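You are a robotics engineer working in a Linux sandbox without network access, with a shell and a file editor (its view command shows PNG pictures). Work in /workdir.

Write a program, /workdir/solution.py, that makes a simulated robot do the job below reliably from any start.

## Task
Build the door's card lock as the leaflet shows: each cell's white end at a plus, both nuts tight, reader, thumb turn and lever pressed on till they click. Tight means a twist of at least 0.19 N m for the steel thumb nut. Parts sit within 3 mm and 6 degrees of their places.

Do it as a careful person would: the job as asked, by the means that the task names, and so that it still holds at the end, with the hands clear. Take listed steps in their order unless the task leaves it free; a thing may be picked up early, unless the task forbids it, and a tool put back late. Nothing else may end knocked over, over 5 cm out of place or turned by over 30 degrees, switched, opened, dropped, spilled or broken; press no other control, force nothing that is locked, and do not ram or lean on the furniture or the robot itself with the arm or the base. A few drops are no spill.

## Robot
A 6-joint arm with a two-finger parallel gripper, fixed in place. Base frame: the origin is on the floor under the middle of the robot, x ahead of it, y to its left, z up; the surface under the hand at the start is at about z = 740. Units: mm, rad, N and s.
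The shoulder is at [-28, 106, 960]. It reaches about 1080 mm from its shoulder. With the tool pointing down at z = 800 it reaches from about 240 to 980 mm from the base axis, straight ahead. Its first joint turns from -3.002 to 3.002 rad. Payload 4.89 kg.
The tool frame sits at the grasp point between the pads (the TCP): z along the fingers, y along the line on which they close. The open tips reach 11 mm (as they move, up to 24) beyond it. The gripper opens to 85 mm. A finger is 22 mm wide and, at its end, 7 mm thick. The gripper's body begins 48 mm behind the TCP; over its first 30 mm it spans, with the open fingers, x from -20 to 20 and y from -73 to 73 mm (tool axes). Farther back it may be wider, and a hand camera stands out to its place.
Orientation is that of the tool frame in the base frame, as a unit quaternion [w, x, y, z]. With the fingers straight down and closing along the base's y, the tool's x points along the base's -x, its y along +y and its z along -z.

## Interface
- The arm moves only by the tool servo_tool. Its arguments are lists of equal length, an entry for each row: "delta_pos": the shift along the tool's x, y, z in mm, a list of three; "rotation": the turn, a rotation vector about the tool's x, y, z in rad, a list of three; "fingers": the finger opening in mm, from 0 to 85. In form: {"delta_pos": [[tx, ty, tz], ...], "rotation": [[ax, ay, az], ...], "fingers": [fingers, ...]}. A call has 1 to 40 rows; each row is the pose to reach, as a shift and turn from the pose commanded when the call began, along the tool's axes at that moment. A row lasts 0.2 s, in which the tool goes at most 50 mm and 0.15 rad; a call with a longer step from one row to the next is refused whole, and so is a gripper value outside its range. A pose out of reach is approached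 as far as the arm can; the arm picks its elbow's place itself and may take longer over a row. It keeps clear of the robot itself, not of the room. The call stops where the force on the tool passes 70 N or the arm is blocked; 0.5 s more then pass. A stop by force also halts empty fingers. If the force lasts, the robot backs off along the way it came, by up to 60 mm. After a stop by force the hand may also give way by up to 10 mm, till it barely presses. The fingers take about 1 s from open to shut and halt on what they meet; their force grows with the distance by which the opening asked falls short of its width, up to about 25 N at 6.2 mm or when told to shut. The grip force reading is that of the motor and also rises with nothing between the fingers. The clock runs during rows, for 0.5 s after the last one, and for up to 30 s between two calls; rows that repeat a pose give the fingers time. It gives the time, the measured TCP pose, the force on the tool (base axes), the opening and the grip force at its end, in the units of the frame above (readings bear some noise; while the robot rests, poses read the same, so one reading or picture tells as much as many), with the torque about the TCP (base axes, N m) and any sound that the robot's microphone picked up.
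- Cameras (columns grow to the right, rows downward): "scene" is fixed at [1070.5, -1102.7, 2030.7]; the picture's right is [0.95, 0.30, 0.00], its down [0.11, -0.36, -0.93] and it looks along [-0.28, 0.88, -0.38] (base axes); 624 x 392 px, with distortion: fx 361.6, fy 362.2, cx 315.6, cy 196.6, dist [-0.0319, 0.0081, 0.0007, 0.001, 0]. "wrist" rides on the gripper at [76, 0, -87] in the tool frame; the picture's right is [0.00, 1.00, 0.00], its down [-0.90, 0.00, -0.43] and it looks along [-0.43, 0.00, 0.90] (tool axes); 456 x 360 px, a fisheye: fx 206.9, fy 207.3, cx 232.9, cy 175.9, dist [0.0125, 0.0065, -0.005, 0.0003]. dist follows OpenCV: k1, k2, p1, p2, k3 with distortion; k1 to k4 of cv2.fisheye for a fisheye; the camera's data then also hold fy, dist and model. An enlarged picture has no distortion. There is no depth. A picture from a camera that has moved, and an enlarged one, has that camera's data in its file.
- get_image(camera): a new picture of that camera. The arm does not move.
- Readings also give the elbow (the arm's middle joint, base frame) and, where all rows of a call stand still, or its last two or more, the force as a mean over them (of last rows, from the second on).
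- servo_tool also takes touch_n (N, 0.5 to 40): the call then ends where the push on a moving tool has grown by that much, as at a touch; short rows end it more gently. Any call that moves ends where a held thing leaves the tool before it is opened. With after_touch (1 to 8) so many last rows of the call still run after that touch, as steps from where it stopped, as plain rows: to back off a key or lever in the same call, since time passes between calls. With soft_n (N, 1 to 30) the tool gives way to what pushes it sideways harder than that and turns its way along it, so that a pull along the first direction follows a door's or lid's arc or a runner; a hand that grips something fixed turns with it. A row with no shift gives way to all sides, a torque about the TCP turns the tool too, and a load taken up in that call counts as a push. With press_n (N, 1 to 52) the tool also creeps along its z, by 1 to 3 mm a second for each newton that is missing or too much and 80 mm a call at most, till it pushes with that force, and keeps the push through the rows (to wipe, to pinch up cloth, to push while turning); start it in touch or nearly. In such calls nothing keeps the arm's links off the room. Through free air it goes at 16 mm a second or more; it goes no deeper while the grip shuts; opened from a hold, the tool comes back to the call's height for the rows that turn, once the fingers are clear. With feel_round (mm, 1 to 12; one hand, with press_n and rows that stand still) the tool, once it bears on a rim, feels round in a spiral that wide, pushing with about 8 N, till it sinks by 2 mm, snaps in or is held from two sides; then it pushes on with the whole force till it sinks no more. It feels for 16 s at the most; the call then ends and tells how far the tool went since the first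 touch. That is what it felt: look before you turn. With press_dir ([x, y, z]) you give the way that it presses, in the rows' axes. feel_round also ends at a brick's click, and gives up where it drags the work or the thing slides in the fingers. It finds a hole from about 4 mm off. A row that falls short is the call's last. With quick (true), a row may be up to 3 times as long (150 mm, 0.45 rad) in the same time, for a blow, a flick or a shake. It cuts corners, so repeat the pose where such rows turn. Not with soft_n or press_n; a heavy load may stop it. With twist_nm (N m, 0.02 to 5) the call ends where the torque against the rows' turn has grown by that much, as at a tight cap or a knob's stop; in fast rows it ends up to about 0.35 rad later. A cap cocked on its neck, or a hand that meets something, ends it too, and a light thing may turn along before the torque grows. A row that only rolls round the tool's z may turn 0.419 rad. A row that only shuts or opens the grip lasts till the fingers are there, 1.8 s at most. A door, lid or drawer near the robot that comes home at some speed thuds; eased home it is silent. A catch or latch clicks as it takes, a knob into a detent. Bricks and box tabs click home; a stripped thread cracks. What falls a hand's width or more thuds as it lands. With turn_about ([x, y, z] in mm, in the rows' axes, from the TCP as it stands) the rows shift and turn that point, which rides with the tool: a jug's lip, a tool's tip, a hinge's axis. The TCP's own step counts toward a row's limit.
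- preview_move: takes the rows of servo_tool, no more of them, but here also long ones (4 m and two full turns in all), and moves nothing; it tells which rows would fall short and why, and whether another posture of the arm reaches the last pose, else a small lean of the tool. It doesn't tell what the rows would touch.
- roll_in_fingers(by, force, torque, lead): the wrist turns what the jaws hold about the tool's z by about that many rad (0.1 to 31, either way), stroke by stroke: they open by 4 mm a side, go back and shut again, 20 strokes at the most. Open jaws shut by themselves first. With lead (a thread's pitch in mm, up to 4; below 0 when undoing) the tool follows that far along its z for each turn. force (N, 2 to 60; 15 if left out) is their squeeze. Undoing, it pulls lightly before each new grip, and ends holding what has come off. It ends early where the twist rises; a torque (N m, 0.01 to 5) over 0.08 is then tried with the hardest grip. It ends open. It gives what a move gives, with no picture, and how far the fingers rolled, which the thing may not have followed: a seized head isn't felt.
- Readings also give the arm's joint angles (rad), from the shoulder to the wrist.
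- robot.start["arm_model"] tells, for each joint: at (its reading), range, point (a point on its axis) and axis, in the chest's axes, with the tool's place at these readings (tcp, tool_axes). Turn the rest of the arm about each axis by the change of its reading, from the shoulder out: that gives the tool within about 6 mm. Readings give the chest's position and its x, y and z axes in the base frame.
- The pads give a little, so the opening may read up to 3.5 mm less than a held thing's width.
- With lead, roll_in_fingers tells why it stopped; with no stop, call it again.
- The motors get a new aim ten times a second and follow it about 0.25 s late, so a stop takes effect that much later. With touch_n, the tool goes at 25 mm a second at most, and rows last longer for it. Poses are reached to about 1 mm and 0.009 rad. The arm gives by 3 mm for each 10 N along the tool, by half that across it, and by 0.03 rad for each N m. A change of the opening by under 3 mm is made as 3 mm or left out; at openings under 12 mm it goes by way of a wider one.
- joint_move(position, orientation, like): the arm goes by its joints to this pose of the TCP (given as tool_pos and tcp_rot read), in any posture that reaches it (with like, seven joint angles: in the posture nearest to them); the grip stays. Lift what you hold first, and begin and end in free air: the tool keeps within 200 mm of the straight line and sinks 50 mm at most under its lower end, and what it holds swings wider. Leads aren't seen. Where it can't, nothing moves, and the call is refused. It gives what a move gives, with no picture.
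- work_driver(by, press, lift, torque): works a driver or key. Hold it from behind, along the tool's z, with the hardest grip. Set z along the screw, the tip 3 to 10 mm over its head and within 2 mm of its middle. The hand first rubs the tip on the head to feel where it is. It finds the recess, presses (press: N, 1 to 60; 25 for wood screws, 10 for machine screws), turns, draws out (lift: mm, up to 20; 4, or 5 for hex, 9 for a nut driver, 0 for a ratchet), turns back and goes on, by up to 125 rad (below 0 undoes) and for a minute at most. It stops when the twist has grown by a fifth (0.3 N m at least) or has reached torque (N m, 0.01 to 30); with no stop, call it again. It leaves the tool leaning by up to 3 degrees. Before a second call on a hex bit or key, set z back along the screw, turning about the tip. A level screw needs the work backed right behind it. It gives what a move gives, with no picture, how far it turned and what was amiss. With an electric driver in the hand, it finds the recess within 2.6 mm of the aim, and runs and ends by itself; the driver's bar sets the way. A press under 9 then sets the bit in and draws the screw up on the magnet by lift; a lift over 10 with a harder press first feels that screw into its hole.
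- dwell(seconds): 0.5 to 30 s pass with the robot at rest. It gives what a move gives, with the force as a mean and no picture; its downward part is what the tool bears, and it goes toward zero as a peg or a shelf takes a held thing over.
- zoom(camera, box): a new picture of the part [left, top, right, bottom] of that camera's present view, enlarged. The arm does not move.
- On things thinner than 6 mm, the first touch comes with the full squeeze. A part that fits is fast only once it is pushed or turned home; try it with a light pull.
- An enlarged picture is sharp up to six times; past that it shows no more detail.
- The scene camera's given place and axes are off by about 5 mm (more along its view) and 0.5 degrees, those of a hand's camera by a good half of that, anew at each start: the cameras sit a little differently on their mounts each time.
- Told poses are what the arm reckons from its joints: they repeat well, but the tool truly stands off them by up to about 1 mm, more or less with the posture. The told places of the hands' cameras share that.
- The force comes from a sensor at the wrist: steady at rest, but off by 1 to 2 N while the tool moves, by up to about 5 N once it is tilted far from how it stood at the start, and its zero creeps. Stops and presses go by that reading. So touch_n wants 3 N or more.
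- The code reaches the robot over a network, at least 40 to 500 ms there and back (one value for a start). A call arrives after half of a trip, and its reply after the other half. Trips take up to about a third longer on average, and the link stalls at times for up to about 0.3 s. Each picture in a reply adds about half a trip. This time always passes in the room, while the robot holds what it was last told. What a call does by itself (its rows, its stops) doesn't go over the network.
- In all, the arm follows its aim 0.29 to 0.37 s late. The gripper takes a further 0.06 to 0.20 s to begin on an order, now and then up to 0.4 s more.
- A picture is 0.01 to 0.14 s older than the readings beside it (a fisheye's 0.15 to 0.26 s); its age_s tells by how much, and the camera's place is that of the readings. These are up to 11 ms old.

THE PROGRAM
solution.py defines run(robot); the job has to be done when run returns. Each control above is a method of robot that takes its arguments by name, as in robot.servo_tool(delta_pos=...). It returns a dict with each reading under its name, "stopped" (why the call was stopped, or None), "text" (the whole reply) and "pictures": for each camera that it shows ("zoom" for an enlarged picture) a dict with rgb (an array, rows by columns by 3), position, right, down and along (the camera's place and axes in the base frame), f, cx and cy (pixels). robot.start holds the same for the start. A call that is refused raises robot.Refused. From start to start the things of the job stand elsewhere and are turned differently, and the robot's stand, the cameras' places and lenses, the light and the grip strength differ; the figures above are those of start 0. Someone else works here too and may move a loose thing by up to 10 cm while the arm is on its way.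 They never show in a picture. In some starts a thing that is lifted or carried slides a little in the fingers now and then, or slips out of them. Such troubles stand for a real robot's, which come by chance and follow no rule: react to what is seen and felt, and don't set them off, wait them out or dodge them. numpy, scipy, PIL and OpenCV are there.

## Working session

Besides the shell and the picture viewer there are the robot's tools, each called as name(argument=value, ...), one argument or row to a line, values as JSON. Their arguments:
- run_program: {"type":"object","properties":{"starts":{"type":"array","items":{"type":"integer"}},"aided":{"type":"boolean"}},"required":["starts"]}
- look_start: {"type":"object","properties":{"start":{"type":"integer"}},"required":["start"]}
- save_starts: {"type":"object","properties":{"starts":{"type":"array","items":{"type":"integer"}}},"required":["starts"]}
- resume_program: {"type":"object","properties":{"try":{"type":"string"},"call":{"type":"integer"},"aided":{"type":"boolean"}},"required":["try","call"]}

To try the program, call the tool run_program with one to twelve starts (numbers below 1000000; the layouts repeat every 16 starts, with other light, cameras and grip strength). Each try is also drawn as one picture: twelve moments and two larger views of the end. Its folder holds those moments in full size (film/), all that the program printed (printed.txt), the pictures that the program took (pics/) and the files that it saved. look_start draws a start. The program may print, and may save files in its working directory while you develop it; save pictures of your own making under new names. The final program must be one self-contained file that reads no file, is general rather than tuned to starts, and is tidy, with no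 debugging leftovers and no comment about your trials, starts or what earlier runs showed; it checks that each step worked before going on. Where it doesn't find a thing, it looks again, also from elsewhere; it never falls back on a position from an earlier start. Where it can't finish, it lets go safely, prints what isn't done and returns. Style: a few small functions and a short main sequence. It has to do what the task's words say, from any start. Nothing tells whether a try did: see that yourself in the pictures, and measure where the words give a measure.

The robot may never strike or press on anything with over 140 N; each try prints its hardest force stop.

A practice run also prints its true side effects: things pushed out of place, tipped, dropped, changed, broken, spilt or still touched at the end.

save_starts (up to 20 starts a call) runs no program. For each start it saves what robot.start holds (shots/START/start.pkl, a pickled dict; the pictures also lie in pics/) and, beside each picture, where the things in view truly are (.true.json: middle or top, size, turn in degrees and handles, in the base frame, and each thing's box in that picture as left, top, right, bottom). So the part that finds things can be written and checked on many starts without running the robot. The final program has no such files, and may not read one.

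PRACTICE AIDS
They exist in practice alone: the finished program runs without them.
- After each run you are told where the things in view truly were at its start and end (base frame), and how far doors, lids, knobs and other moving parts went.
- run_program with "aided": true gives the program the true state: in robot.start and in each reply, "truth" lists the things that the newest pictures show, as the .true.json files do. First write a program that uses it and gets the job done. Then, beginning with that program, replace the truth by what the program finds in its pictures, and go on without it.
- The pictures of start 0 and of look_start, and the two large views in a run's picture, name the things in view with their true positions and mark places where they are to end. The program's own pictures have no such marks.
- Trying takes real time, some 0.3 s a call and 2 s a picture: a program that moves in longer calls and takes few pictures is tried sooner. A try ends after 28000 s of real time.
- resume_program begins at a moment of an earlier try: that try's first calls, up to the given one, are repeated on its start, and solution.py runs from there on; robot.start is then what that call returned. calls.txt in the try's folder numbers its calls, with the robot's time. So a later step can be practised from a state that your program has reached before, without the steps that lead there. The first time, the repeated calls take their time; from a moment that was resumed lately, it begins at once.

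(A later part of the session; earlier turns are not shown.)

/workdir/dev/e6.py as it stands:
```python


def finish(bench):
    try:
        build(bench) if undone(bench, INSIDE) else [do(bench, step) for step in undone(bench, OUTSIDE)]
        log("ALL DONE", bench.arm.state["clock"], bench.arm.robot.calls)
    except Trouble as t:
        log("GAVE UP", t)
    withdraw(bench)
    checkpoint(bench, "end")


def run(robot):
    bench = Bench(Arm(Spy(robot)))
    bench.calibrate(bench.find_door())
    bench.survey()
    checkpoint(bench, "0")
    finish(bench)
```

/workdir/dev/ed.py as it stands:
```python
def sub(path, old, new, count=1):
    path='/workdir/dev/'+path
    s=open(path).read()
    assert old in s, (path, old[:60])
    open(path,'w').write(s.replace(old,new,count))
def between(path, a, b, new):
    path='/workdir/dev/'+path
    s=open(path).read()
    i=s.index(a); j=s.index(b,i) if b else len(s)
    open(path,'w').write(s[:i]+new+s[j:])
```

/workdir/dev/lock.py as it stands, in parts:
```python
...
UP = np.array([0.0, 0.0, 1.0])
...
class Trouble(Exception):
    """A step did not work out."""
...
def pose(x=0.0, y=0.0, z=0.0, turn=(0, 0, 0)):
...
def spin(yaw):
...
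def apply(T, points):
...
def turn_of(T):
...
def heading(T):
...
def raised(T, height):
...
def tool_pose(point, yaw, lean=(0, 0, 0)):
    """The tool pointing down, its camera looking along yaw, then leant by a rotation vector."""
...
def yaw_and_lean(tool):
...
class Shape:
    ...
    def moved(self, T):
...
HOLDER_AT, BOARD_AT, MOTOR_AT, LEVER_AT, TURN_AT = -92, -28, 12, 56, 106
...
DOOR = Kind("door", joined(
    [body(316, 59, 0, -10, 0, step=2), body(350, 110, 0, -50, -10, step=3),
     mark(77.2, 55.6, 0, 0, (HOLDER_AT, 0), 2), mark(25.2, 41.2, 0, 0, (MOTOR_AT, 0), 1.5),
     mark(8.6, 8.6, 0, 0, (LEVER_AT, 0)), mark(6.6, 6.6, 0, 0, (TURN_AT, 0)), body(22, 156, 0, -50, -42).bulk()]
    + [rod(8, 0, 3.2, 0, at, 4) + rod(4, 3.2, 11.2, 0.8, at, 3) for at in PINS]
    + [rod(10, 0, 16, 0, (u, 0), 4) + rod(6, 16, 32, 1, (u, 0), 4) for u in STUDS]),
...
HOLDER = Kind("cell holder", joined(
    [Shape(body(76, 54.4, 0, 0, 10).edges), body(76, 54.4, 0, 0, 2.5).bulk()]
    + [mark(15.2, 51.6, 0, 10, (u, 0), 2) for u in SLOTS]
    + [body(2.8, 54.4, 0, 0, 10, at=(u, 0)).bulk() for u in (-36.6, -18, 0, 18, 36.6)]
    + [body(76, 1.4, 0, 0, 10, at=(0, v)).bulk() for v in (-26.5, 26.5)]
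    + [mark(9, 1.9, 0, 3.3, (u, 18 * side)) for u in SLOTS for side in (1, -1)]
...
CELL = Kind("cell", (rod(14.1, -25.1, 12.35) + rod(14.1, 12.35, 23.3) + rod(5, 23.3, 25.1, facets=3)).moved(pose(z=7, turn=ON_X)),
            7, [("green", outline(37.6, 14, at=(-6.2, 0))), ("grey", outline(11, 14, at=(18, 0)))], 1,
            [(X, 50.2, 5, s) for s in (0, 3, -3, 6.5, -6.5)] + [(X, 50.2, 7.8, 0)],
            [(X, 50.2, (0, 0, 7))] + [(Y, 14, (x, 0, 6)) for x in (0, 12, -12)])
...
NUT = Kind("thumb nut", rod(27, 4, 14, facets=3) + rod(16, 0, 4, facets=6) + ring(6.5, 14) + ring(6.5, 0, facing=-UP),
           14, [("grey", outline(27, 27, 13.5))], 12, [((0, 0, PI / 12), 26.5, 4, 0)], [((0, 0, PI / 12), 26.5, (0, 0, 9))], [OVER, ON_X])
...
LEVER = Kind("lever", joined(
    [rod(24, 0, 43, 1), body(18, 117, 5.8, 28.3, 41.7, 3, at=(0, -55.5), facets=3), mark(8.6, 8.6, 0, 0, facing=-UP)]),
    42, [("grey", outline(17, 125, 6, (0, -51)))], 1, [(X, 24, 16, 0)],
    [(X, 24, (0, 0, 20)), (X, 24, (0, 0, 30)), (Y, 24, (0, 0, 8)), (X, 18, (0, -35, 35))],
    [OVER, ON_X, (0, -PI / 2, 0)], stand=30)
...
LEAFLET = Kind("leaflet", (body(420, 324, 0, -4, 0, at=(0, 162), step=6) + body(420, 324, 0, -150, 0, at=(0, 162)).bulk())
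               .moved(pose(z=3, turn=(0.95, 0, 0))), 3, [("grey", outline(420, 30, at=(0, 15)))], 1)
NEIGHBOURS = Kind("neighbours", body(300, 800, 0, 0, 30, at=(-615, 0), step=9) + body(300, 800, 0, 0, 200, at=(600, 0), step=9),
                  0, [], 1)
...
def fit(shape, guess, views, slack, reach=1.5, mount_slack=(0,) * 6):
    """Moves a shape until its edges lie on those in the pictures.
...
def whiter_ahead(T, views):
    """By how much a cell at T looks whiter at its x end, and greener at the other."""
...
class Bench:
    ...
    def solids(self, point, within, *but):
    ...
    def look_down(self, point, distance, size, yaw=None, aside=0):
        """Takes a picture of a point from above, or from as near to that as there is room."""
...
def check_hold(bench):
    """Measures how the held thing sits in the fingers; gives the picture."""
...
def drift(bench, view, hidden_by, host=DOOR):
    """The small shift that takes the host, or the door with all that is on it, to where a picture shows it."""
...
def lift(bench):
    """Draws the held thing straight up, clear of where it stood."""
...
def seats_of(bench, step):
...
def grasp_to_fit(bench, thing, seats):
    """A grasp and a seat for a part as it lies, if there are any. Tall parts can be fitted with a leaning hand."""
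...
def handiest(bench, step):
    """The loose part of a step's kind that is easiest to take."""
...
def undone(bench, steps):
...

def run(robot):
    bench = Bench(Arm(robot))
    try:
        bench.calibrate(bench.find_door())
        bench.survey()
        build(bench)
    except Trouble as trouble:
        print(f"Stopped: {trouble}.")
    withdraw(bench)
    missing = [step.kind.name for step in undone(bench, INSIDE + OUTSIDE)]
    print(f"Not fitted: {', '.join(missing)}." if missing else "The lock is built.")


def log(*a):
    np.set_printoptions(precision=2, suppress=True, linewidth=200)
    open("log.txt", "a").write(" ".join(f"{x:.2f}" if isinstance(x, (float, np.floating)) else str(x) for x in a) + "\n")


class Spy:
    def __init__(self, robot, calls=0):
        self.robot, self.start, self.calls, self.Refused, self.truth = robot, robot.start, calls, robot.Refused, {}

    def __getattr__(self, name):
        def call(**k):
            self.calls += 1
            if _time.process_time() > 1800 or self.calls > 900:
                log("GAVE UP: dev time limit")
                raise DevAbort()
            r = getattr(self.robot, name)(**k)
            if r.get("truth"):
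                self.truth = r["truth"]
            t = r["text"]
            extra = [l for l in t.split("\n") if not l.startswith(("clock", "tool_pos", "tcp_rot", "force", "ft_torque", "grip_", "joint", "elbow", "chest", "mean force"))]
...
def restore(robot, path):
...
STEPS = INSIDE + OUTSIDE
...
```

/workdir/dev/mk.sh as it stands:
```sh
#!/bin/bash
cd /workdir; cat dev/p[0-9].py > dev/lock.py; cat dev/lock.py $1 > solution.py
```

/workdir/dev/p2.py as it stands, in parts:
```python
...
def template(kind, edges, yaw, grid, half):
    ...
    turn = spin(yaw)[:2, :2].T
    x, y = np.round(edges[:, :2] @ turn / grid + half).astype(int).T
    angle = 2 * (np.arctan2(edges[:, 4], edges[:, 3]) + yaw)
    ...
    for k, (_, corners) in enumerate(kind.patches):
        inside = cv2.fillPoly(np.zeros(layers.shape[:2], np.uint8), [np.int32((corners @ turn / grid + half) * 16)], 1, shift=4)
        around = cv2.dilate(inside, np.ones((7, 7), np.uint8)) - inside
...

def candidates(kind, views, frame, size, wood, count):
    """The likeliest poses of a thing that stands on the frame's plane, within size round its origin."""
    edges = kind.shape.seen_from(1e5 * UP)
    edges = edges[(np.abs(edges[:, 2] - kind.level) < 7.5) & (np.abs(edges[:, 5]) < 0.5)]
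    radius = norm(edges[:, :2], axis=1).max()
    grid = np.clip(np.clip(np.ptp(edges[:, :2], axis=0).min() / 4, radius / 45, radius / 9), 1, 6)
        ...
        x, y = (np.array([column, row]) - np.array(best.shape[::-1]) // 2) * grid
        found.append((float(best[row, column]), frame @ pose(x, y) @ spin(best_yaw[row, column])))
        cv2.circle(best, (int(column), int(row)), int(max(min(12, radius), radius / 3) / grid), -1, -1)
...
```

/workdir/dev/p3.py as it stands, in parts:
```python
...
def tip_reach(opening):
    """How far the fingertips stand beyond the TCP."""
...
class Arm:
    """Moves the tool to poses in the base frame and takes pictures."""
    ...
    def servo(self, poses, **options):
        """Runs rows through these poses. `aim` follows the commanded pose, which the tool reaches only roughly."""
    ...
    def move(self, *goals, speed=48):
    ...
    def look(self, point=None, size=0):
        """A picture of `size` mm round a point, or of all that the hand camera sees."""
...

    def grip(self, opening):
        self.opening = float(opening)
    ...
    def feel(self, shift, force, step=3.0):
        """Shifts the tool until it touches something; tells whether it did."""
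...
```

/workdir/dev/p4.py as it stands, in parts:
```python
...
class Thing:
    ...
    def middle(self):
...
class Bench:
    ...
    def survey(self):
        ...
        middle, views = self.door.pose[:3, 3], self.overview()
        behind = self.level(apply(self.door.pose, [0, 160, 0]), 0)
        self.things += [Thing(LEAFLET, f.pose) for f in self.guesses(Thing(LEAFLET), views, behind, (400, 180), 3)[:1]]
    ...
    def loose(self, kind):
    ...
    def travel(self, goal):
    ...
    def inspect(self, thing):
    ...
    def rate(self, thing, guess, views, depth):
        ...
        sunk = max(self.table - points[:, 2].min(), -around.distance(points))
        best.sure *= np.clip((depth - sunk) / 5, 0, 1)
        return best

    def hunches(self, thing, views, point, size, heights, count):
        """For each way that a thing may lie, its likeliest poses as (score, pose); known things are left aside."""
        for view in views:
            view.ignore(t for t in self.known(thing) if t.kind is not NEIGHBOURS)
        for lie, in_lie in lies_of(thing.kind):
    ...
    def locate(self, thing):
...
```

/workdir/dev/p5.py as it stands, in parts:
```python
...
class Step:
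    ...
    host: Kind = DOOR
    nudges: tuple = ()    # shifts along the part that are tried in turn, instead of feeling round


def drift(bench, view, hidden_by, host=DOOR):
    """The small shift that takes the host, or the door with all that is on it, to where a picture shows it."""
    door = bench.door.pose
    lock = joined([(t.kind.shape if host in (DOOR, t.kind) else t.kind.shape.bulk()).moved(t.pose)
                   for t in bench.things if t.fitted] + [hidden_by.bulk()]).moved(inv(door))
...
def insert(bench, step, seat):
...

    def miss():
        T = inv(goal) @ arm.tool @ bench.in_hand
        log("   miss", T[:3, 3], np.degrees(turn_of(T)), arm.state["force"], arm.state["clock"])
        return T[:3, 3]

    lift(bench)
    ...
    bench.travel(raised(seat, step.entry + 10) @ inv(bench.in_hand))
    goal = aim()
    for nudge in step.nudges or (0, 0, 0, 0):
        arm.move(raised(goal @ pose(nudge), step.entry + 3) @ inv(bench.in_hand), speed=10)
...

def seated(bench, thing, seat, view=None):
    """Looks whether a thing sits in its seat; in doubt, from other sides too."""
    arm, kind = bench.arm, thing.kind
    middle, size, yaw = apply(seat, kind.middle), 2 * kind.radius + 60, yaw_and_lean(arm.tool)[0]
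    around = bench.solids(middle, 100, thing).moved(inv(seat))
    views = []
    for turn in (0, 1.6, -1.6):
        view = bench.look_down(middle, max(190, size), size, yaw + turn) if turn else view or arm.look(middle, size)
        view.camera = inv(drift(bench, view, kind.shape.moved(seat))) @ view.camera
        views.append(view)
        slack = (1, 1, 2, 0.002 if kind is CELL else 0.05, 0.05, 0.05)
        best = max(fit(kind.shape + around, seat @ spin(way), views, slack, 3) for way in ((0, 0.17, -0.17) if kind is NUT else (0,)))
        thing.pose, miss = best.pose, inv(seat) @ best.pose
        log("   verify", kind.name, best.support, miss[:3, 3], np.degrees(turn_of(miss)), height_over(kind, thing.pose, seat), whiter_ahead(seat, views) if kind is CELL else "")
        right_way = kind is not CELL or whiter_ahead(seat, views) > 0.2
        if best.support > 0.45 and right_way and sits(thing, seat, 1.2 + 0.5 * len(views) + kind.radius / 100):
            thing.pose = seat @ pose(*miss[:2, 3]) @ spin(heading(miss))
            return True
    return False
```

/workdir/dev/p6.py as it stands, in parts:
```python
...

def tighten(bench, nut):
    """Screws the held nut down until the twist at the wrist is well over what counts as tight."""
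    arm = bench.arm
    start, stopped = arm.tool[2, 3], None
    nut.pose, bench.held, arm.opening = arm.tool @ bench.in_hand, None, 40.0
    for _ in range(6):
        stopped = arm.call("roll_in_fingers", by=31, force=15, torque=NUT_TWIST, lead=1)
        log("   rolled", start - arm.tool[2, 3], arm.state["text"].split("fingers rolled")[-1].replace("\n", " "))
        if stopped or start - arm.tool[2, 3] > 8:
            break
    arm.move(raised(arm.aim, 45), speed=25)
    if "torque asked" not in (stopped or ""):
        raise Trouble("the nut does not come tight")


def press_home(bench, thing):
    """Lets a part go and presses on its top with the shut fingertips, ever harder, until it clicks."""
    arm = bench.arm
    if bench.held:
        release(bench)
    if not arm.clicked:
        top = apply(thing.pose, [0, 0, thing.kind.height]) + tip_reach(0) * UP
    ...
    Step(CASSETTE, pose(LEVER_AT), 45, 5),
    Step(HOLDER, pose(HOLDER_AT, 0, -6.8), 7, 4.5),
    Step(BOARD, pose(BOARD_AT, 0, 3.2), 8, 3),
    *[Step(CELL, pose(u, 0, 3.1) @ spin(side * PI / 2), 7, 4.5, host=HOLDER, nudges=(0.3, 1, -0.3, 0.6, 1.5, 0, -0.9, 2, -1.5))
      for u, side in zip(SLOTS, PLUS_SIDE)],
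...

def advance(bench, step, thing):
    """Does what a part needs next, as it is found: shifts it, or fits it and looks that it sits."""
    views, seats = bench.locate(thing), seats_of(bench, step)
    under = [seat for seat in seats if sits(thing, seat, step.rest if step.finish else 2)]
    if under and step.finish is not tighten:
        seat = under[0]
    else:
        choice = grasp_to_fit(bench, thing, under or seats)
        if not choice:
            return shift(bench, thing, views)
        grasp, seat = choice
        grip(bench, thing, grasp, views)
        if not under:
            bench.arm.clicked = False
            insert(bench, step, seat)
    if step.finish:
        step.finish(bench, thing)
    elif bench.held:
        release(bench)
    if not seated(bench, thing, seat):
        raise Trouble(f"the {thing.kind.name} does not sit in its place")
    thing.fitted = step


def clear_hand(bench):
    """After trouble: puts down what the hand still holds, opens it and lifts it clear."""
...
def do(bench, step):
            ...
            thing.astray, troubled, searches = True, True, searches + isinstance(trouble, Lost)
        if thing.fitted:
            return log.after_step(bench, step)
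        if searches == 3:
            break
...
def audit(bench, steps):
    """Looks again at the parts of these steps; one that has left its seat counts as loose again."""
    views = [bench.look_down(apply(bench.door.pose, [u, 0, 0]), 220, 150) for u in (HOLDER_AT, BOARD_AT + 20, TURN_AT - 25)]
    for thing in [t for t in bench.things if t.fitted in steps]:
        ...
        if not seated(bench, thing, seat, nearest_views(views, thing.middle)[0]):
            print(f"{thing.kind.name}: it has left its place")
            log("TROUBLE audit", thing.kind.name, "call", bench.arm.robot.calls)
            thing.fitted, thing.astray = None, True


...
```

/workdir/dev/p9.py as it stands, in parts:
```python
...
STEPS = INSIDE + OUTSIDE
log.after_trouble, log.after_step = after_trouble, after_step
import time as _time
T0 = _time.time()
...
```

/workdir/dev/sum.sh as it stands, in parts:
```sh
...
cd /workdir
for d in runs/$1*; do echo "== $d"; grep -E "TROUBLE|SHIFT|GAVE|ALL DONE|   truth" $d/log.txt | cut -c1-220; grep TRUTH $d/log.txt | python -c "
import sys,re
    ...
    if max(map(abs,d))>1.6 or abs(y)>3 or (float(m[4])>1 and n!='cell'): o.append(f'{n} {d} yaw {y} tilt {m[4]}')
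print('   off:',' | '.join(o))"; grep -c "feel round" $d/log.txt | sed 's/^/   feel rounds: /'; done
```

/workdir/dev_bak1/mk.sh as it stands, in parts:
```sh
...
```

View /workdir/pics/m.png

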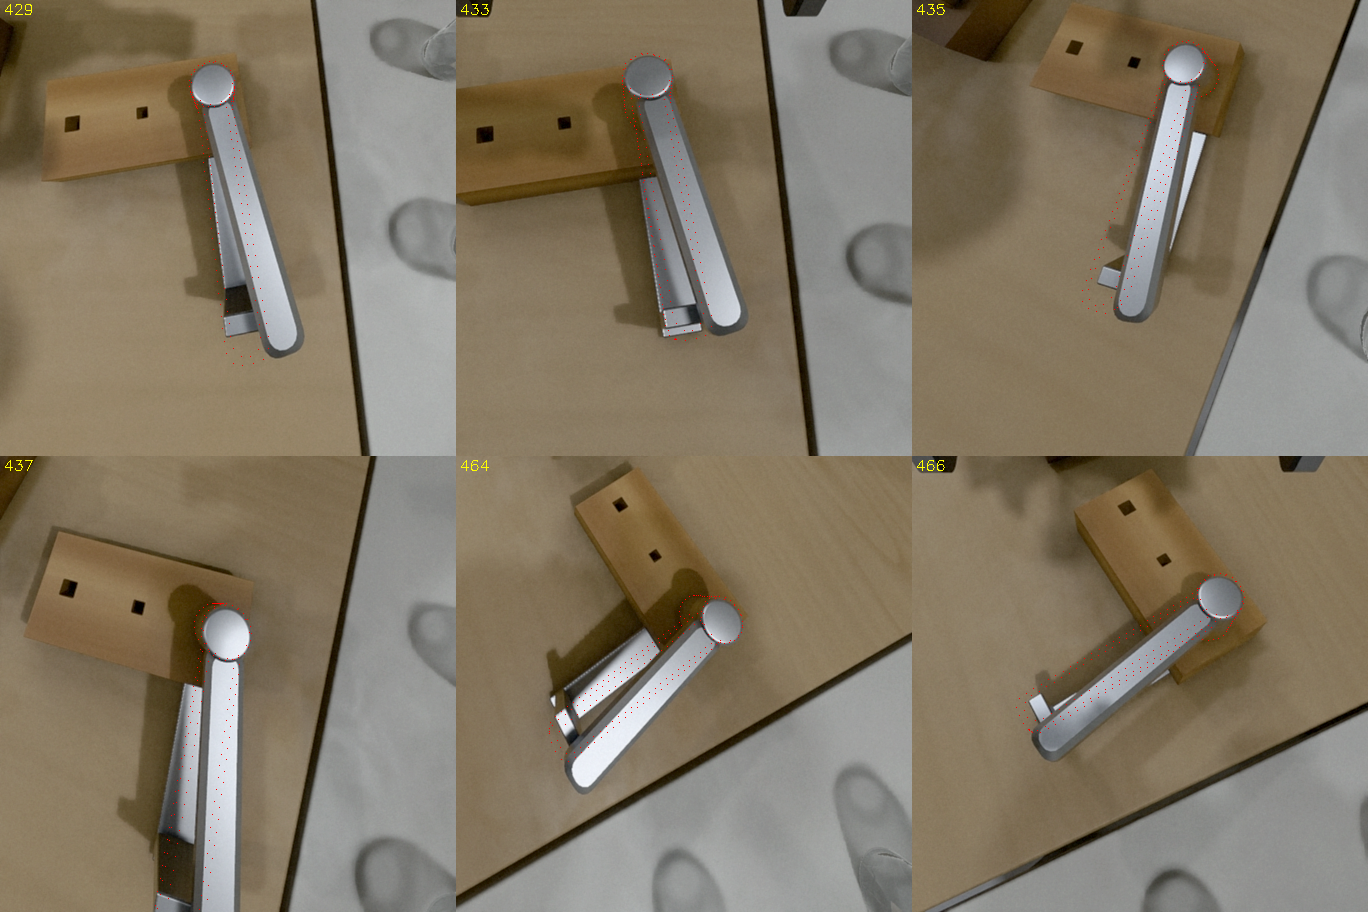

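```bash
cd /workdir; python - <<'E'
import re,glob,collections,numpy as np
S=collections.defaultdict(list)
for f in sorted(glob.glob('/workdir/runs/03[01]*/log.txt')+glob.glob('/workdir/runs/029*/log.txt')):
    if '031_start2/' in f: continue
    L=[l for l in open(f) if 'resid' not in l]
    for i,l in enumerate(L):
        m=re.match(r'pregrasp (.*?) [\d.]+ \[',l)
        if m:
            k=m[1]; ms=[];fr=0
            for l2 in L[i+1:]:
                if l2.startswith(('pregrasp','CHECK','   height')): break
                m2=re.match(r'\s+miss \[(.*?)\]',l2)
                if m2: ms.append(np.array(m2[1].split(),float))
                fr+='feel round' in l2
            if len(ms)>1: S[k].append((ms[1],ms[-1],fr))
for k,v in S.items():
    top=np.median([a[2] for a,b,f in v]); 
    bad=[(a,b) for a,b,f in v if f or (k=='cell' and a[2]>4.5)]; good=[a for a,b,f in v if not(f or (k=='cell' and a[2]>4.5))]
    g=np.array(good); print(k,len(v),'stuck',len(bad),'good x[%.1f %.1f] y[%.1f %.1f]'%(g[:,0].min(),g[:,0].max(),g[:,1].min(),g[:,1].max()),' | '.join('%.1f %.1f z%.0f>%.1f %.1f z%.0f'%(*a,*b) if k!='cell' else '%.1f %.1f'%(*a[:2],) for a,b in bad))
E
```

```text
long spindle 17 stuck 3 good x[-0.5 0.5] y[-0.5 0.5] -0.2 0.2 z28>0.1 0.2 z-0 | -0.2 -0.2 z29>-0.7 -0.8 z0 | 0.5 -0.1 z32>0.3 -1.3 z32
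short spindle 16 stuck 4 good x[-0.5 0.5] y[-0.7 0.5] -0.2 0.5 z29>0.2 0.7 z0 | -0.2 -0.3 z30>-0.2 -0.4 z1 | -0.2 -0.1 z30>-1.0 -0.1 z1 | 0.5 -0.9 z30>-0.3 -1.5 z1
clutch motor 16 stuck 3 good x[-0.5 0.5] y[-0.6 0.8] 0.3 -0.5 z7>0.8 0.7 z2 | 0.4 0.4 z6>-0.1 -0.3 z1 | -0.2 0.5 z6>-0.1 -0.5 z0
spring cassette 16 stuck 0 good x[-0.4 0.9] y[-0.6 0.9] 
cell holder 17 stuck 6 good x[-0.3 0.4] y[-0.5 0.4] 0.1 0.4 z7>0.8 0.8 z3 | -0.7 -0.0 z7>-0.0 -0.0 z3 | 0.6 -0.4 z7>0.4 -0.6 z3 | -0.5 -0.1 z6>-1.3 -0.7 z3 | 0.5 0.8 z7>0.5 -0.5 z4 | -0.7 0.1 z7>-3.7 -0.5 z4
circuit board 16 stuck 0 good x[-0.6 0.6] y[-0.5 0.6] 
cell 66 stuck 12 good x[-0.4 0.9] y[-0.9 0.9] -0.7 -0.2 | -0.1 0.2 | -0.3 0.0 | -1.1 -0.2 | -0.8 0.3 | 1.1 0.1 | -0.2 0.3 | -0.4 -0.0 | -0.2 -0.0 | 1.2 0.1 | 1.2 -0.2 | 1.5 -0.6
lock cover 14 stuck 3 good x[-0.3 0.3] y[-0.4 0.6] -0.3 0.8 z9>0.9 -0.4 z-0 | -0.0 0.3 z15>0.5 -1.5 z0 | -0.6 0.8 z9>1.2 -0.5 z-1
thumb nut 24 stuck 6 good x[-0.9 0.7] y[-0.8 0.7] -0.1 0.2 z13>-0.6 -0.1 z6 | 1.1 0.2 z13>-0.1 -0.3 z7 | -0.2 0.1 z13>-1.0 0.3 z6 | -0.0 0.1 z13>-0.6 -0.1 z7 | 0.0 0.1 z12>-0.4 -0.2 z6 | 1.1 0.5 z14>-0.7 -0.1 z7
nylon bush 11 stuck 0 good x[-0.7 0.4] y[-0.6 1.3] 
card reader 11 stuck 0 good x[-0.8 1.0] y[-0.7 0.7] 
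thumb turn 11 stuck 0 good x[-0.4 0.5] y[-0.3 0.6] 
lever 14 stuck 0 good x[-0.4 0.5] y[-0.2 0.6] 
```

```bash
cd /workdir/dev; python - <<'E'
from ed import *
# centre the search templates on the middle of a thing
sub('p2.py','''    x, y = np.round(edges[:, :2] @ turn / grid + half).astype(int).T''','''    x, y = np.round((edges[:, :2] - kind.middle[:2]) @ turn / grid + half).astype(int).T''')
sub('p2.py','''        inside = cv2.fillPoly(np.zeros(layers.shape[:2], np.uint8), [np.int32((corners @ turn / grid + half) * 16)], 1, shift=4)''','''        corners = (corners - kind.middle[:2]) @ turn / grid + half
        inside = cv2.fillPoly(np.zeros(layers.shape[:2], np.uint8), [np.int32(16 * corners)], 1, shift=4)''')
sub('p2.py','''    radius = norm(edges[:, :2], axis=1).max()''','''    radius = norm(edges[:, :2] - kind.middle[:2], axis=1).max()''')
sub('p2.py','''frame @ pose(x, y) @ spin(best_yaw[row, column])))''','''frame @ pose(x, y) @ spin(best_yaw[row, column]) @ pose(*-kind.middle[:2])))''')
sub('p2.py','''    """The likeliest poses of a thing that stands on the frame's plane, within size round its origin."""''','''    """The likeliest poses of a thing that stands on the frame's plane, its middle within size round the origin."""''')
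sub('p4.py','''apply(self.door.pose, [0, 160, 0]), 0)''','''apply(self.door.pose, [0, 160 + LEAFLET.middle[1], 0]), 0)''')
sub('p3.py','''    def grip(self, opening):''','''    def settle(self, goal, point):
        """Goes to a pose; as the arm aims in whole millimetres, takes the step that brings a point of the tool nearest."""
        self.move(goal, speed=10)
        steps = np.round(0.92 * (apply(goal, point) - apply(self.tool, point)) * [1, 1, 0])
        if steps.any():
            self.servo([pose(*steps) @ self.aim] * 3)

    def wiggle(self):
        """Leans lightly on what was touched and shifts to and fro by a millimetre, so that a part finds its hole."""
        star = [(0, 0), (1, 0), (0, 1), (-1, 0), (0, -1), (1, 0), (1, 1), (0, 0), (-1, 1), (0, 1),
                (0, 0), (-1, 0), (-1, -1), (0, 0), (1, -1), (0, -1), (0, 0)]
        self.servo([pose(x, y, -1) @ self.aim for x, y in star for _ in range(2)])

    def grip(self, opening):''')
open('/workdir/dev/e9.py','w').write('''

def run(robot):
    import os
    bench, _ = restore(robot, CP)
    arm = bench.arm
    step = undone(bench, STEPS)[0]
    thing = handiest(bench, step)
    views, seats = bench.locate(thing), seats_of(bench, step)
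    grasp, seat = grasp_to_fit(bench, thing, seats)
    grip(bench, thing, grasp, views)
    lift(bench)
    check_hold(bench)
    bench.travel(raised(seat, step.entry + 10) @ inv(bench.in_hand))
    for nudge in NUDGES:
        view = check_hold(bench)
        goal = drift(bench, view, step.kind.shape.moved(view.tool @ bench.in_hand), step.host) @ seat
        miss = lambda: (inv(goal) @ arm.tool @ bench.in_hand)[:3, 3].round(1).tolist()
        arm.settle(raised(goal @ pose(*nudge), step.entry + 3) @ inv(bench.in_hand), bench.in_hand[:3, 3])
        out = [nudge, miss()]
        arm.feel(-(miss()[2] + 1) * UP, 4, 1.5)
        out.append(miss())
        if miss()[2] > step.rest:
            arm.wiggle()
            out += ["W", miss(), arm.state["force"]]
            arm.feel(-(miss()[2] + 1) * UP, 4, 1.5)
            out.append(miss())
        print(*out, np.degrees(turn_of(inv(bench.in_hand) @ inv(grasp.tool))).round(1))
        arm.move(raised(arm.aim, step.entry + 6 - miss()[2]), speed=10)
CP = "/workdir/runs/031_start7/cp_4.pkl"
NUDGES = [(0, 0), (0.9, 0), (-0.9, 0), (0, 0.9), (0, -0.9), (0.9, 0.9), (-0.9, 0.9), (0.9, -0.9), (-0.9, -0.9), (0, 0)]
''')
E
./mk.sh dev/e9.py; grep -h CHECKPOINT ../runs/031_start7/log.txt | head -12; python -c "
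from rp import *
print(LEAFLET.middle, LEVER.middle, DOOR.middle)"
```

```text
CHECKPOINT 0 call 39
CHECKPOINT 1 call 58
CHECKPOINT 2 call 77
CHECKPOINT 3 call 96
CHECKPOINT 4 call 113
CHECKPOINT 5 call 133
CHECKPOINT 6 call 153
CHECKPOINT 7 call 171
CHECKPOINT 8 call 190
CHECKPOINT 9 call 207
CHECKPOINT 10 call 241
CHECKPOINT 11 call 264
[  0.    95.86 133.61] [  0.  -51.   21.5] [ 0.  0. -9.]
```

resume_program(
  try="031_start7",
  call=113,
  aided=true,
)

```text
start 7: the program ran to its end; ended at 574 s after 75 calls; force stops 0; side effects: lock holder is still touched; picture: runs/032_start7/film.png
truly, at the start (base frame, mm): long spindle middle [694.0, -336.0, 783.0], turned -81.0 degrees; short spindle middle [701.0, -379.0, 777.0], turned -81.0 degrees; spring cassette middle [530.0, -405.0, 746.0], turned 114.0 degrees; clutch motor middle [533.0, -283.0, 750.0], turned 72.0 degrees; circuit board middle [508.0, 255.0, 746.0], turned -172.0 degrees; cell holder middle [503.0, 151.0, 745.0], turned 75.0 degrees; green cell middle [651.0, 199.0, 747.0], turned -55.0 degrees; green cell middle [809.0, 199.0, 747.0], turned 26.0 degrees; green cell middle [714.0, 93.0, 747.0], turned -180.0 degrees; green cell middle [793.0, 77.0, 747.0], turned 131.0 degrees; lock cover middle [495.0, -71.0, 754.0], turned -88.0 degrees; nylon bush middle [584.0, 145.0, 744.0], turned -75.0 degrees; steel thumb nut middle [628.0, 72.0, 747.0], turned 137.0 degrees; steel thumb nut middle [600.0, -125.0, 747.0], turned -66.0 degrees; card reader middle [448.0, -413.0, 747.0], turned -87.0 degrees; thumb turn middle [611.0, -253.0, 754.0], turned 83.0 degrees
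truly, at the end (base frame, mm): spring cassette middle [716.0, -147.0, 796.0], turned 90.0 degrees; clutch motor middle [715.0, -102.0, 793.0], turned -90.0 degrees; circuit board middle [508.0, 255.0, 746.0], turned -172.0 degrees; cell holder middle [715.0, 2.0, 801.0], turned -90.0 degrees; green cell middle [651.0, 199.0, 747.0], turned -55.0 degrees; green cell middle [809.0, 199.0, 747.0], turned 26.0 degrees; green cell middle [714.0, 93.0, 747.0], turned -180.0 degrees; green cell middle [793.0, 77.0, 747.0], turned 131.0 degrees; lock cover middle [495.0, -71.0, 754.0], turned -88.0 degrees; nylon bush middle [584.0, 145.0, 744.0], turned -75.0 degrees; steel thumb nut middle [628.0, 72.0, 747.0], turned 137.0 degrees; steel thumb nut middle [600.0, -125.0, 747.0], turned -66.0 degrees; card reader middle [448.0, -413.0, 747.0], turned -87.0 degrees; thumb turn middle [637.0, -181.0, 754.0], turned 18.0 degrees; lever handle middle [657.0, -432.0, 791.0], turned -81.0 degrees; cell rest middle [724.0, 205.0, 744.0], turned -82.0 degrees
(0, 0) [-0.0, -0.1, 10.4] [0.4, 0.0, 3.2] [-0.1  0.4 -0.3]
(0.9, 0) [1.4, -0.1, 10.1] [1.5, 0.1, 6.4] W [1.3, -0.5, 5.8] [-0.3, -0.3, -0.6] [1.0, 0.1, 5.5] [-0.   0.4 -0.3]
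(-0.9, 0) [-0.4, -0.1, 10.2] [-0.5, -0.2, 7.9] W [-0.4, -0.3, 6.2] [-0.9, -1.2, -0.7] [-0.3, -0.0, 3.3] [-0.   0.5 -0.1]
(0, 0.9) [0.4, 0.8, 9.8] [0.4, 1.1, 7.6] W [1.0, 1.1, 7.2] [-0.2, -0.7, 2.8] [1.0, 1.0, 6.7] [-0.   0.6 -0.1]
(0, -0.9) [-0.9, -1.8, 10.0] [-1.0, -1.6, 7.3] W [-0.4, -1.5, 6.9] [-0.5, -0.4, 2.3] [-0.3, -1.8, 7.0] [-0.   0.9 -0.2]
(0.9, 0.9) [1.1, 0.7, 9.9] [1.1, 1.2, 7.0] W [0.6, 0.4, 6.3] [-3.7, 2.1, -0.2] [0.7, 0.2, 4.0] [ 0.1  0.9 -0.1]
(-0.9, 0.9) [-1.6, 1.1, 9.6] [-1.2, 1.4, 7.1] W [-1.4, 0.4, 6.5] [-3.4, -2.2, 3.3] [-1.3, 0.3, 3.7] [ 0.1  1.  -0.1]
(0.9, -0.9) [1.0, -1.8, 9.3] [0.8, -2.0, 7.5] W [0.4, -1.4, 7.2] [1.0, 1.9, 2.6] [0.6, -1.6, 7.3] [ 0.1 -3.7 -0.1]
(-0.9, -0.9) [-1.6, -0.8, 9.2] [-1.6, -0.9, 7.1] W [-1.1, -0.7, 6.9] [0.6, -1.6, 3.0] [-1.1, -0.6, 4.8] [ 0.1 -3.8 -0.1]
(0, 0) [0.2, 0.1, 9.7] [0.2, 0.5, 7.0] W [0.5, 0.2, 5.5] [-0.8, 0.3, -0.2] [0.5, 0.2, 5.0] [ 0.2 -7.5 -0. ]
```

```bash
cd /workdir/dev; sed -i 's/cp_4.pkl/cp_7.pkl/; s/^NUDGES = .*/NUDGES = [(0.3, 0), (1.3, 0), (-0.6, 0), (1.8, 0.5), (-1.1, -0.5), (0.3, 1), (1.3, -1), (-0.6, 1), (0.3, 0)]/' e9.py; ./mk.sh dev/e9.py
```

```text
(no output)
```

resume_program(
  try="031_start7",
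  call=171,
  aided=true,
)

```text
start 7: the program ran to its end; ended at 710 s after 65 calls; force stops 0; side effects: lock cell3 is still touched; picture: runs/033_start7/film.png
truly, at the start (base frame, mm): long spindle middle [694.0, -336.0, 783.0], turned -81.0 degrees; short spindle middle [701.0, -379.0, 777.0], turned -81.0 degrees; spring cassette middle [530.0, -405.0, 746.0], turned 114.0 degrees; clutch motor middle [533.0, -283.0, 750.0], turned 72.0 degrees; circuit board middle [508.0, 255.0, 746.0], turned -172.0 degrees; cell holder middle [503.0, 151.0, 745.0], turned 75.0 degrees; green cell middle [651.0, 199.0, 747.0], turned -55.0 degrees; green cell middle [809.0, 199.0, 747.0], turned 26.0 degrees; green cell middle [714.0, 93.0, 747.0], turned -180.0 degrees; green cell middle [793.0, 77.0, 747.0], turned 131.0 degrees; lock cover middle [495.0, -71.0, 754.0], turned -88.0 degrees; nylon bush middle [584.0, 145.0, 744.0], turned -75.0 degrees; steel thumb nut middle [628.0, 72.0, 747.0], turned 137.0 degrees; steel thumb nut middle [600.0, -125.0, 747.0], turned -66.0 degrees; card reader middle [448.0, -413.0, 747.0], turned -87.0 degrees; thumb turn middle [611.0, -253.0, 754.0], turned 83.0 degrees
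truly, at the end (base frame, mm): spring cassette middle [716.0, -147.0, 796.0], turned 90.0 degrees; clutch motor middle [715.0, -102.0, 793.0], turned -90.0 degrees; circuit board middle [715.0, -62.0, 799.0], turned 90.0 degrees; cell holder middle [715.0, 2.0, 788.0], turned -90.0 degrees; green cell middle [651.0, 199.0, 747.0], turned -55.0 degrees; green cell middle [716.0, 30.0, 793.0], turned 0.0 degrees; green cell middle [714.0, 93.0, 747.0], turned -180.0 degrees; green cell middle [716.0, 11.0, 805.0], turned 180.0 degrees; lock cover middle [495.0, -71.0, 754.0], turned -88.0 degrees; nylon bush middle [584.0, 145.0, 744.0], turned -75.0 degrees; steel thumb nut middle [628.0, 72.0, 747.0], turned 137.0 degrees; steel thumb nut middle [600.0, -125.0, 747.0], turned -66.0 degrees; card reader middle [448.0, -413.0, 747.0], turned -87.0 degrees; thumb turn middle [637.0, -181.0, 754.0], turned 18.0 degrees; lever handle middle [657.0, -432.0, 791.0], turned -81.0 degrees; cell rest middle [724.0, 205.0, 744.0], turned -82.0 degrees
(0.3, 0) [0.6, 0.3, 9.7] [0.8, 0.5, 2.4] [ 0.4 -0.5  0. ]
(1.3, 0) [1.9, 0.7, 9.7] [1.8, 0.6, 6.5] W [1.0, 0.1, 6.0] [-0.4, -0.3, -0.6] [1.0, 0.3, 2.4] [ 0.4 -0.7  0. ]
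(-0.6, 0) [-0.2, 0.4, 9.9] [-0.3, 0.6, 7.1] W [-0.1, 0.7, 5.7] [-0.7, -0.5, -0.1] [-0.2, 0.9, 2.4] [ 0.4 -0.9 -0.4]
(1.8, 0.5) [2.8, 0.2, 9.7] [2.8, 0.2, 6.6] W [2.5, 0.7, 6.5] [-0.2, -1.0, 2.7] [2.6, 0.7, 6.6] [ 0.4 -0.8 -0.5]
(-1.1, -0.5) [-1.2, -0.4, 9.9] [-1.4, -0.2, 7.3] W [-1.6, -0.3, 7.2] [-0.3, -1.2, 2.6] [-1.6, -0.4, 7.3] [ 0.4 -1.  -0.5]
(0.3, 1) [-0.2, 0.8, 9.4] [-0.5, 1.0, 7.4] W [-0.3, 0.6, 6.0] [-0.8, -0.4, -0.1] [-0.2, 0.7, 2.8] [ 0.4 -1.  -0.6]
(1.3, -1) [0.9, -1.4, 10.3] [0.5, -1.2, 2.9] [ 0.4 -1.  -0.5]
(-0.6, 1) [-1.0, 0.0, 9.9] [-1.1, -0.1, 7.4] W [-0.8, 0.3, 6.7] [-3.5, -1.5, -0.1] [-0.4, 0.3, 3.4] [ 0.4 -1.  -0.5]
(0.3, 0) [0.3, 0.0, 9.9] [0.2, -0.1, 3.7] [ 0.4 -1.  -0.6]
```

```bash
cd /workdir; for r in 032 033; do grep -A3 drift runs/${r}_start7/log.txt | grep -v -E "drift|touch_n|--" | sed 's/ *resid //; s/\] \[.*//' | tr '\n' ' '; echo; grep -A3 drift runs/${r}_start7/log.txt | awk '/drift/{printf "\n"} /resid/ && !/touch_n/{sub(/ *resid /,""); sub(/\] \[.*/,"]"); printf "%s ", $0}'; echo; done | grep -v "^\[.*\[.*\[.*\[.*\["
```

```text
[ 0.17 -0.05 -0.44] [0.27 0.15 0.  ] 
[ 0.16  0.51 -0.1 ] [ 0.56  0.31 -0.4 ] 
[ 0.15  0.38 -0.23] [0.35 0.38 0.7 ] 
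[0.13 0.31 0.16] [ 0.03  1.01 -0.6 ] 
[-0.89  0.44 -0.18] [ 0.   -0.06  0.02] 
[0.05 0.03 0.12] [ 0.35 -0.37 -0.3 ] 
[-0.3   0.75  0.41] [-0.3   0.1   0.41] 
[-0.62 -0.11  0.35] [-0.12 -0.11  0.75] 
[-0.26  0.54  0.51] [-0.16  0.14  0.81] 
[-0.09 -0.    0.31] [-0.19  0.4   0.5 ] 

[-0.71  0.41  0.14] [-0.7   0.31  0.34] 
[-0.55  0.47  0.1 ] [-0.25  0.77  0.3 ] 
[-0.81  0.29  0.23] [-0.3   0.39  0.13] 
[-0.57  1.09  0.08] [0.13 0.3  0.28] 
[0.09 0.12 0.1 ] [-0.21  0.22 -0.9 ] 
[-0.29 -0.17  0.6 ] [-0.49 -0.37  0.4 ] 
[-0.32 -0.37 -0.29] [-0.6  -0.37  0.4 ] 
[-0.22  0.58  0.24] [-0.32  0.08  0.14] 
[-0.09  0.03  0.07] [-0.19  0.03  0.6 ] 
```

```bash
cd /workdir/dev
python - <<'E'
from ed import *
between('p3.py','    def settle','    def wiggle','''    def settle(self, goal, point):
        """Goes to a pose; as the arm aims in whole millimetres, steps on till a point of the tool is nearest its place."""
        self.move(goal, speed=10)
        for _ in range(3):
            steps = np.round(0.88 * (apply(goal, point) - apply(self.tool, point)) * [1, 1, 0])
            if steps.any():
                self.servo([pose(*steps) @ self.aim] * 3)

''')
sub('p5.py','''    nudges: tuple = ()    # shifts along the part that are tried in turn, instead of feeling round
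''','''    nudges: tuple = ()    # for parts that tip or wedge when the hand feels round: shifts to try in turn instead
''')
between('p5.py','''    for nudge in step.nudges or''','''        goal = aim()
        log("   height"''','''    for attempt, nudge in enumerate(step.nudges or [(0, 0)] * 5):
        arm.settle(raised(goal @ pose(*nudge), step.entry + 3) @ inv(bench.in_hand), bench.in_hand[:3, 3])
        stopped_at = np.inf
        while True:
            arm.feel(-(miss()[2] + 1) * UP, 4, 1.5)
            if not step.rest < miss()[2] < stopped_at - 1.5:
                break
            stopped_at = miss()[2]
            if attempt and not step.nudges:
                log("   feel round")
                arm.servo([arm.aim] * 3, press_n=9, feel_round=2.5, press_dir=(-arm.tool[2, :3]).tolist())
            else:
                log("   wiggle")
                arm.wiggle()
''')
sub('p5.py','''        T = inv(goal) @ arm.tool @ bench.in_hand
        log("   miss", T[:3, 3], np.degrees(turn_of(T)), arm.state["force"], arm.state["clock"])
        return T[:3, 3]
''','''        log.miss(inv(goal) @ arm.tool @ bench.in_hand, arm)
        return (arm.tool @ bench.in_hand)[2, 3] - goal[2, 3]
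''')
s=open('p5.py').read().replace('miss()[2]','gap()').replace('def miss():','def gap():'); open('p5.py','w').write(s)
between('p5.py','def seated(',None,'''def seated(bench, thing, seat, view=None):
    """Looks whether a thing sits in its seat; in doubt, also from the sides."""
    arm, kind = bench.arm, thing.kind
    middle, size = apply(seat, kind.middle), 2 * kind.radius + 60
    around = bench.solids(middle, 100, thing).moved(inv(seat))
    views = []
    for way in (None, 0.5, 2.6, 4.7):
        if way:
            view = bench.look_down(middle, max(190, size), size, aside=apply(spin(heading(seat) + way), [90, 0, 0]))
        view = view or arm.look(middle, size)
        view.camera = inv(drift(bench, view, kind.shape.moved(seat))) @ view.camera
        views.append(view)
        slack = (1, 1, 2, 0.002 if kind is CELL else 0.05, 0.05, 0.05)
        best = max(fit(kind.shape + around, seat @ spin(yaw), views, slack, 3) for yaw in ((0, 0.17, -0.17) if kind is NUT else (0,)))
        miss = inv(seat) @ best.pose
        thing.pose, thing.astray = best.pose, best.support < 0.45 or kind is CELL and whiter_ahead(seat, views) < 0.2
        log("   verify", kind.name, best.support, miss[:3, 3], np.degrees(turn_of(miss)), height_over(kind, thing.pose, seat), whiter_ahead(seat, views) if kind is CELL else "")
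        if not thing.astray and sits(thing, seat, 1.5 + 0.1 * len(views) + kind.radius / 200):
            thing.pose = seat @ pose(*miss[:2, 3]) @ spin(heading(miss))
            return True
    print(f"{kind.name}: it does not sit in its place")
    log("TROUBLE not seated", kind.name, "call", bench.arm.robot.calls)
    return False
''')
between('p6.py','def tighten','def press_home','''def tighten(bench, nut):
    """Screws a nut down its stud until the twist at the wrist is well over what counts as tight."""
    arm = bench.arm
    tool = tool_pose(nut.pose[:3, 3] + (4 + tip_reach(26)) * UP, yaw_and_lean(arm.tool)[0])
    arm.opening, stopped = 38.0, None
    bench.travel(raised(tool, 15))
    arm.settle(tool, (0, 0, 0))
    for _ in range(6):
        stopped = arm.call("roll_in_fingers", by=31, force=15, torque=NUT_TWIST, lead=1)
        log("   rolled", (tool - arm.tool)[:3, 3], arm.state["text"].split("fingers rolled")[-1].replace("\\n", " "))
        if stopped or tool[2, 3] - arm.tool[2, 3] > 8:
            break
    arm.grip(40)
    arm.move(raised(arm.aim, 45), speed=25)
    if "torque asked" not in (stopped or ""):
        raise Trouble("the nut does not come tight")


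''')
sub('p6.py','''    """Lets a part go and presses on its top with the shut fingertips, ever harder, until it clicks."""
    arm = bench.arm
    if bench.held:
        release(bench)
''','''    """Presses on a part's top with the shut fingertips, ever harder, until it clicks."""
    arm = bench.arm
''')
sub('p6.py','''    Step(HOLDER, pose(HOLDER_AT, 0, -6.8), 7, 4.5),''','''    Step(HOLDER, pose(HOLDER_AT, 0, -6.8), 7, 4.5, nudges=((0, 0), (0, 0), (0.5, 0.3), (-0.5, -0.3))),''')
sub('p6.py','''host=HOLDER, nudges=(0.3, 1, -0.3, 0.6, 1.5, 0, -0.9, 2, -1.5))''','''host=HOLDER, nudges=((0.4, 0), (0.4, 0), (1.3, 0), (-0.5, 0)))''')
between('p6.py','def advance','def clear_hand','''def advance(bench, step, thing):
    """Does what a part needs next, as it is found: shifts it, or fits it. Tells whether it then sits in its place."""
    views, seats = bench.locate(thing), seats_of(bench, step)
    seat = next((seat for seat in seats if sits(thing, seat, step.rest)), None)
    if seat is not None and not step.finish and seated(bench, thing, seat):
        return True
    if seat is None or not step.finish:
        choice = grasp_to_fit(bench, thing, seats)
        if not choice:
            shift(bench, thing, views)
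            return False
        grasp, seat = choice
        grip(bench, thing, grasp, views)
        bench.arm.clicked = False
        insert(bench, step, seat)
        release(bench)
    if step.finish:
        step.finish(bench, thing)
    return seated(bench, thing, seat)


''')
sub('p6.py','''            advance(bench, step, thing)
        except''','''            if advance(bench, step, thing):
                thing.fitted = step
                return log.after_step(bench, step)
        except''')
sub('p6.py','''        if thing.fitted:
            return log.after_step(bench, step)
        if searches''','''        if searches''')
sub('p6.py','''            print(f"{thing.kind.name}: it has left its place")
            log("TROUBLE audit", thing.kind.name, "call", bench.arm.robot.calls)
            thing.fitted, thing.astray = None, True
''','''            thing.fitted = None
''')
sub('p6.py','''    views = [bench.look_down(apply(bench.door.pose, [u, 0, 0]), 220, 150) for u in (HOLDER_AT, BOARD_AT + 20, TURN_AT - 25)]''','''    door = bench.door.pose
    views = [bench.look_down(apply(door, [u, 0, 0]), 190, 150, aside=-70 * door[:3, 1]) for u in (HOLDER_AT, 0, TURN_AT - 25)]''')
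sub('p9.py','''log.after_trouble, log.after_step = after_trouble, after_step
''','''def _miss(T, arm, last=[None]):
    if last[0] != arm.state["clock"]:
        log("   miss", T[:3, 3], np.degrees(turn_of(T)), arm.state["force"], arm.state["clock"])
    last[0] = arm.state["clock"]


log.after_trouble, log.after_step, log.miss = after_trouble, after_step, _miss
''')
sub('sum.sh','''grep -c "feel round" $d/log.txt | sed 's/^/   feel rounds: /';''','''echo "   feel $(grep -c "feel round" $d/log.txt) wiggle $(grep -c wiggle $d/log.txt)";''')
sub('sum.sh','''grep -E "TROUBLE|SHIFT|GAVE|ALL DONE|   truth" $d/log.txt | cut -c1-220''','''grep -E "TROUBLE|SHIFT|GAVE|ALL DONE|   truth" $d/log.txt | sed 's/; the commanded pose is now the measured one//; s/\\.0\\b//g; s/stopped in row [0-9]*: the held thing left the tool/SLIP/' | awk '/   truth/{printf " %s", substr($0,4,110); next} {printf "\\n%s", $0}' | cut -c1-200 | head -${2:-14}; echo''')
E
sed -n '/^def insert/,/^def release/p' p5.py
```

```text
def insert(bench, step, seat):
    """Lowers the held thing into its seat, aiming by the camera and feeling for the hole where it is stopped."""
    arm, kind = bench.arm, step.kind

    def aim():
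        view = check_hold(bench)
        return drift(bench, view, kind.shape.moved(view.tool @ bench.in_hand), step.host) @ seat

    def gap():
        log.miss(inv(goal) @ arm.tool @ bench.in_hand, arm)
        return (arm.tool @ bench.in_hand)[2, 3] - goal[2, 3]

    lift(bench)
    check_hold(bench)
    bench.travel(raised(seat, step.entry + 10) @ inv(bench.in_hand))
    goal = aim()
    for attempt, nudge in enumerate(step.nudges or [(0, 0)] * 5):
        arm.settle(raised(goal @ pose(*nudge), step.entry + 3) @ inv(bench.in_hand), bench.in_hand[:3, 3])
        stopped_at = np.inf
        while True:
            arm.feel(-(gap() + 1) * UP, 4, 1.5)
            if not step.rest < gap() < stopped_at - 1.5:
                break
            stopped_at = gap()
            if attempt and not step.nudges:
                log("   feel round")
                arm.servo([arm.aim] * 3, press_n=9, feel_round=2.5, press_dir=(-arm.tool[2, :3]).tolist())
            else:
                log("   wiggle")
                arm.wiggle()
        goal = aim()
        log("   height", height_over(kind, arm.tool @ bench.in_hand, goal))
        if height_over(kind, arm.tool @ bench.in_hand, goal) < step.rest + 0.8:
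            return
        arm.move(raised(arm.aim, step.entry + 3 - gap()), speed=10)
    raise Trouble(f"the {kind.name} does not go into its place")


def release(bench):
```

```bash
cd /workdir/dev; python - <<'E'
from ed import *
sub('p4.py','''        best.sure *= np.clip((depth - sunk) / 5, 0, 1)
''','''        best.sure *= np.clip((depth - sunk) / 5, 0, 1)
        if kind is CELL:
            best.sure *= min(1, abs(whiter_ahead(best.pose, views)) / 0.2 / len(views))
''')
sub('p4.py','''if t.kind is not NEIGHBOURS)''','''if t.kind is not NEIGHBOURS and (thing.kind, t.kind) != (CELL, HOLDER))''')
E
./mk.sh dev/e6.py; OMP_NUM_THREADS=1 python - <<'E'
from rp import *
loud()
def replay(run,name,th,first):
    b=cp(run,name); zs=iter(zooms(run,first))
    b.look_down=lambda *a,**k: view(run,next(zs),b)
    return b
run='031_start7'; b=replay(run,16,None,428); th=b.loose(LEVER)[0]
t0=time.time(); print(bool(b.inspect(th)), dframe(b,th.middle), time.time()-t0)
b=replay(run,16,None,433); th=b.loose(LEVER)[0]; print(bool(b.examine(th,th.middle)), time.time()-t0)
run='031_start14'; b=cp(run,'trouble356'); th=b.loose(CELL)[0]; zs=iter(zooms(run,305)); print(zooms(run,290,320))
b.look_down=lambda *a,**k: view(run,next(zs),b)
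print(bool(b.examine(th,th.middle)), time.time()-t0)
E
OMP_NUM_THREADS=1 python t22.py 031_start7 031_start2 | cut -c1-200 | tail -40
```

```text
inspect lever 0.28 0.29 [ 1.33 -0.93  0.02]
   again 0.69 0.76 [ 0.46 -0.92 -0.  ]
True [349.54 -57.56   1.28] 1.1679987907409668
examine lever 0.60 [ 657.71 -439.75  790.54] door [349.73 -57.73   0.38] tilt 0.48
True 33.77925753593445
[290, 292, 294, 298, 303, 307, 310, 312, 314, 316, 318]
examine cell 0.70 [651.63 572.24 793.33] door [-83.73   0.24   3.93] tilt 3.34
True 46.52060627937317
031_start7 55 lock cover 1.00 [ -18. -220.] | card reader 0.82 [ 323. -267.] | cell holder 0.83 [-241. -211.] | cell rest 0.70 [-296.    8.] | lever 0.70 [335.  -8.] | spring cassette 1.00 [ 316. -185
031_start2 55 lock cover 0.75 [ -36. -241.] | card reader 0.99 [ 323. -181.] | cell holder 0.84 [-217. -144.] | cell rest 0.88 [-281.   10.] | lever 0.77 [315.  50.] | spring cassette 0.91 [ 172. -210
         1088399 function calls (1088367 primitive calls) in 55.487 seconds

   Ordered by: internal time
   List reduced from 244 to 8 due to restriction <8>

   ncalls  tottime  percall  cumtime  percall filename:lineno(function)
      527   30.774    0.058   30.774    0.058 {matchTemplate}
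    82284    5.403    0.000    5.403    0.000 {method 'reduce' of 'numpy.ufunc' objects}
    26768    4.303    0.000    7.224    0.000 /workdir/dev/lock.py:110(spans)
    10954    2.079    0.000    2.103    0.000 /workdir/dev/lock.py:369(lens_pixels)
      994    1.411    0.001    2.955    0.003 /workdir/dev/lock.py:342(nearest_edges)
     4288    1.257    0.000    1.257    0.000 {remap}
    14128    1.230    0.000    1.246    0.000 /workdir/dev/lock.py:42(apply)
       13    1.189    0.091    8.138    0.626 /workdir/dev/lock.py:451(plan_view)
```

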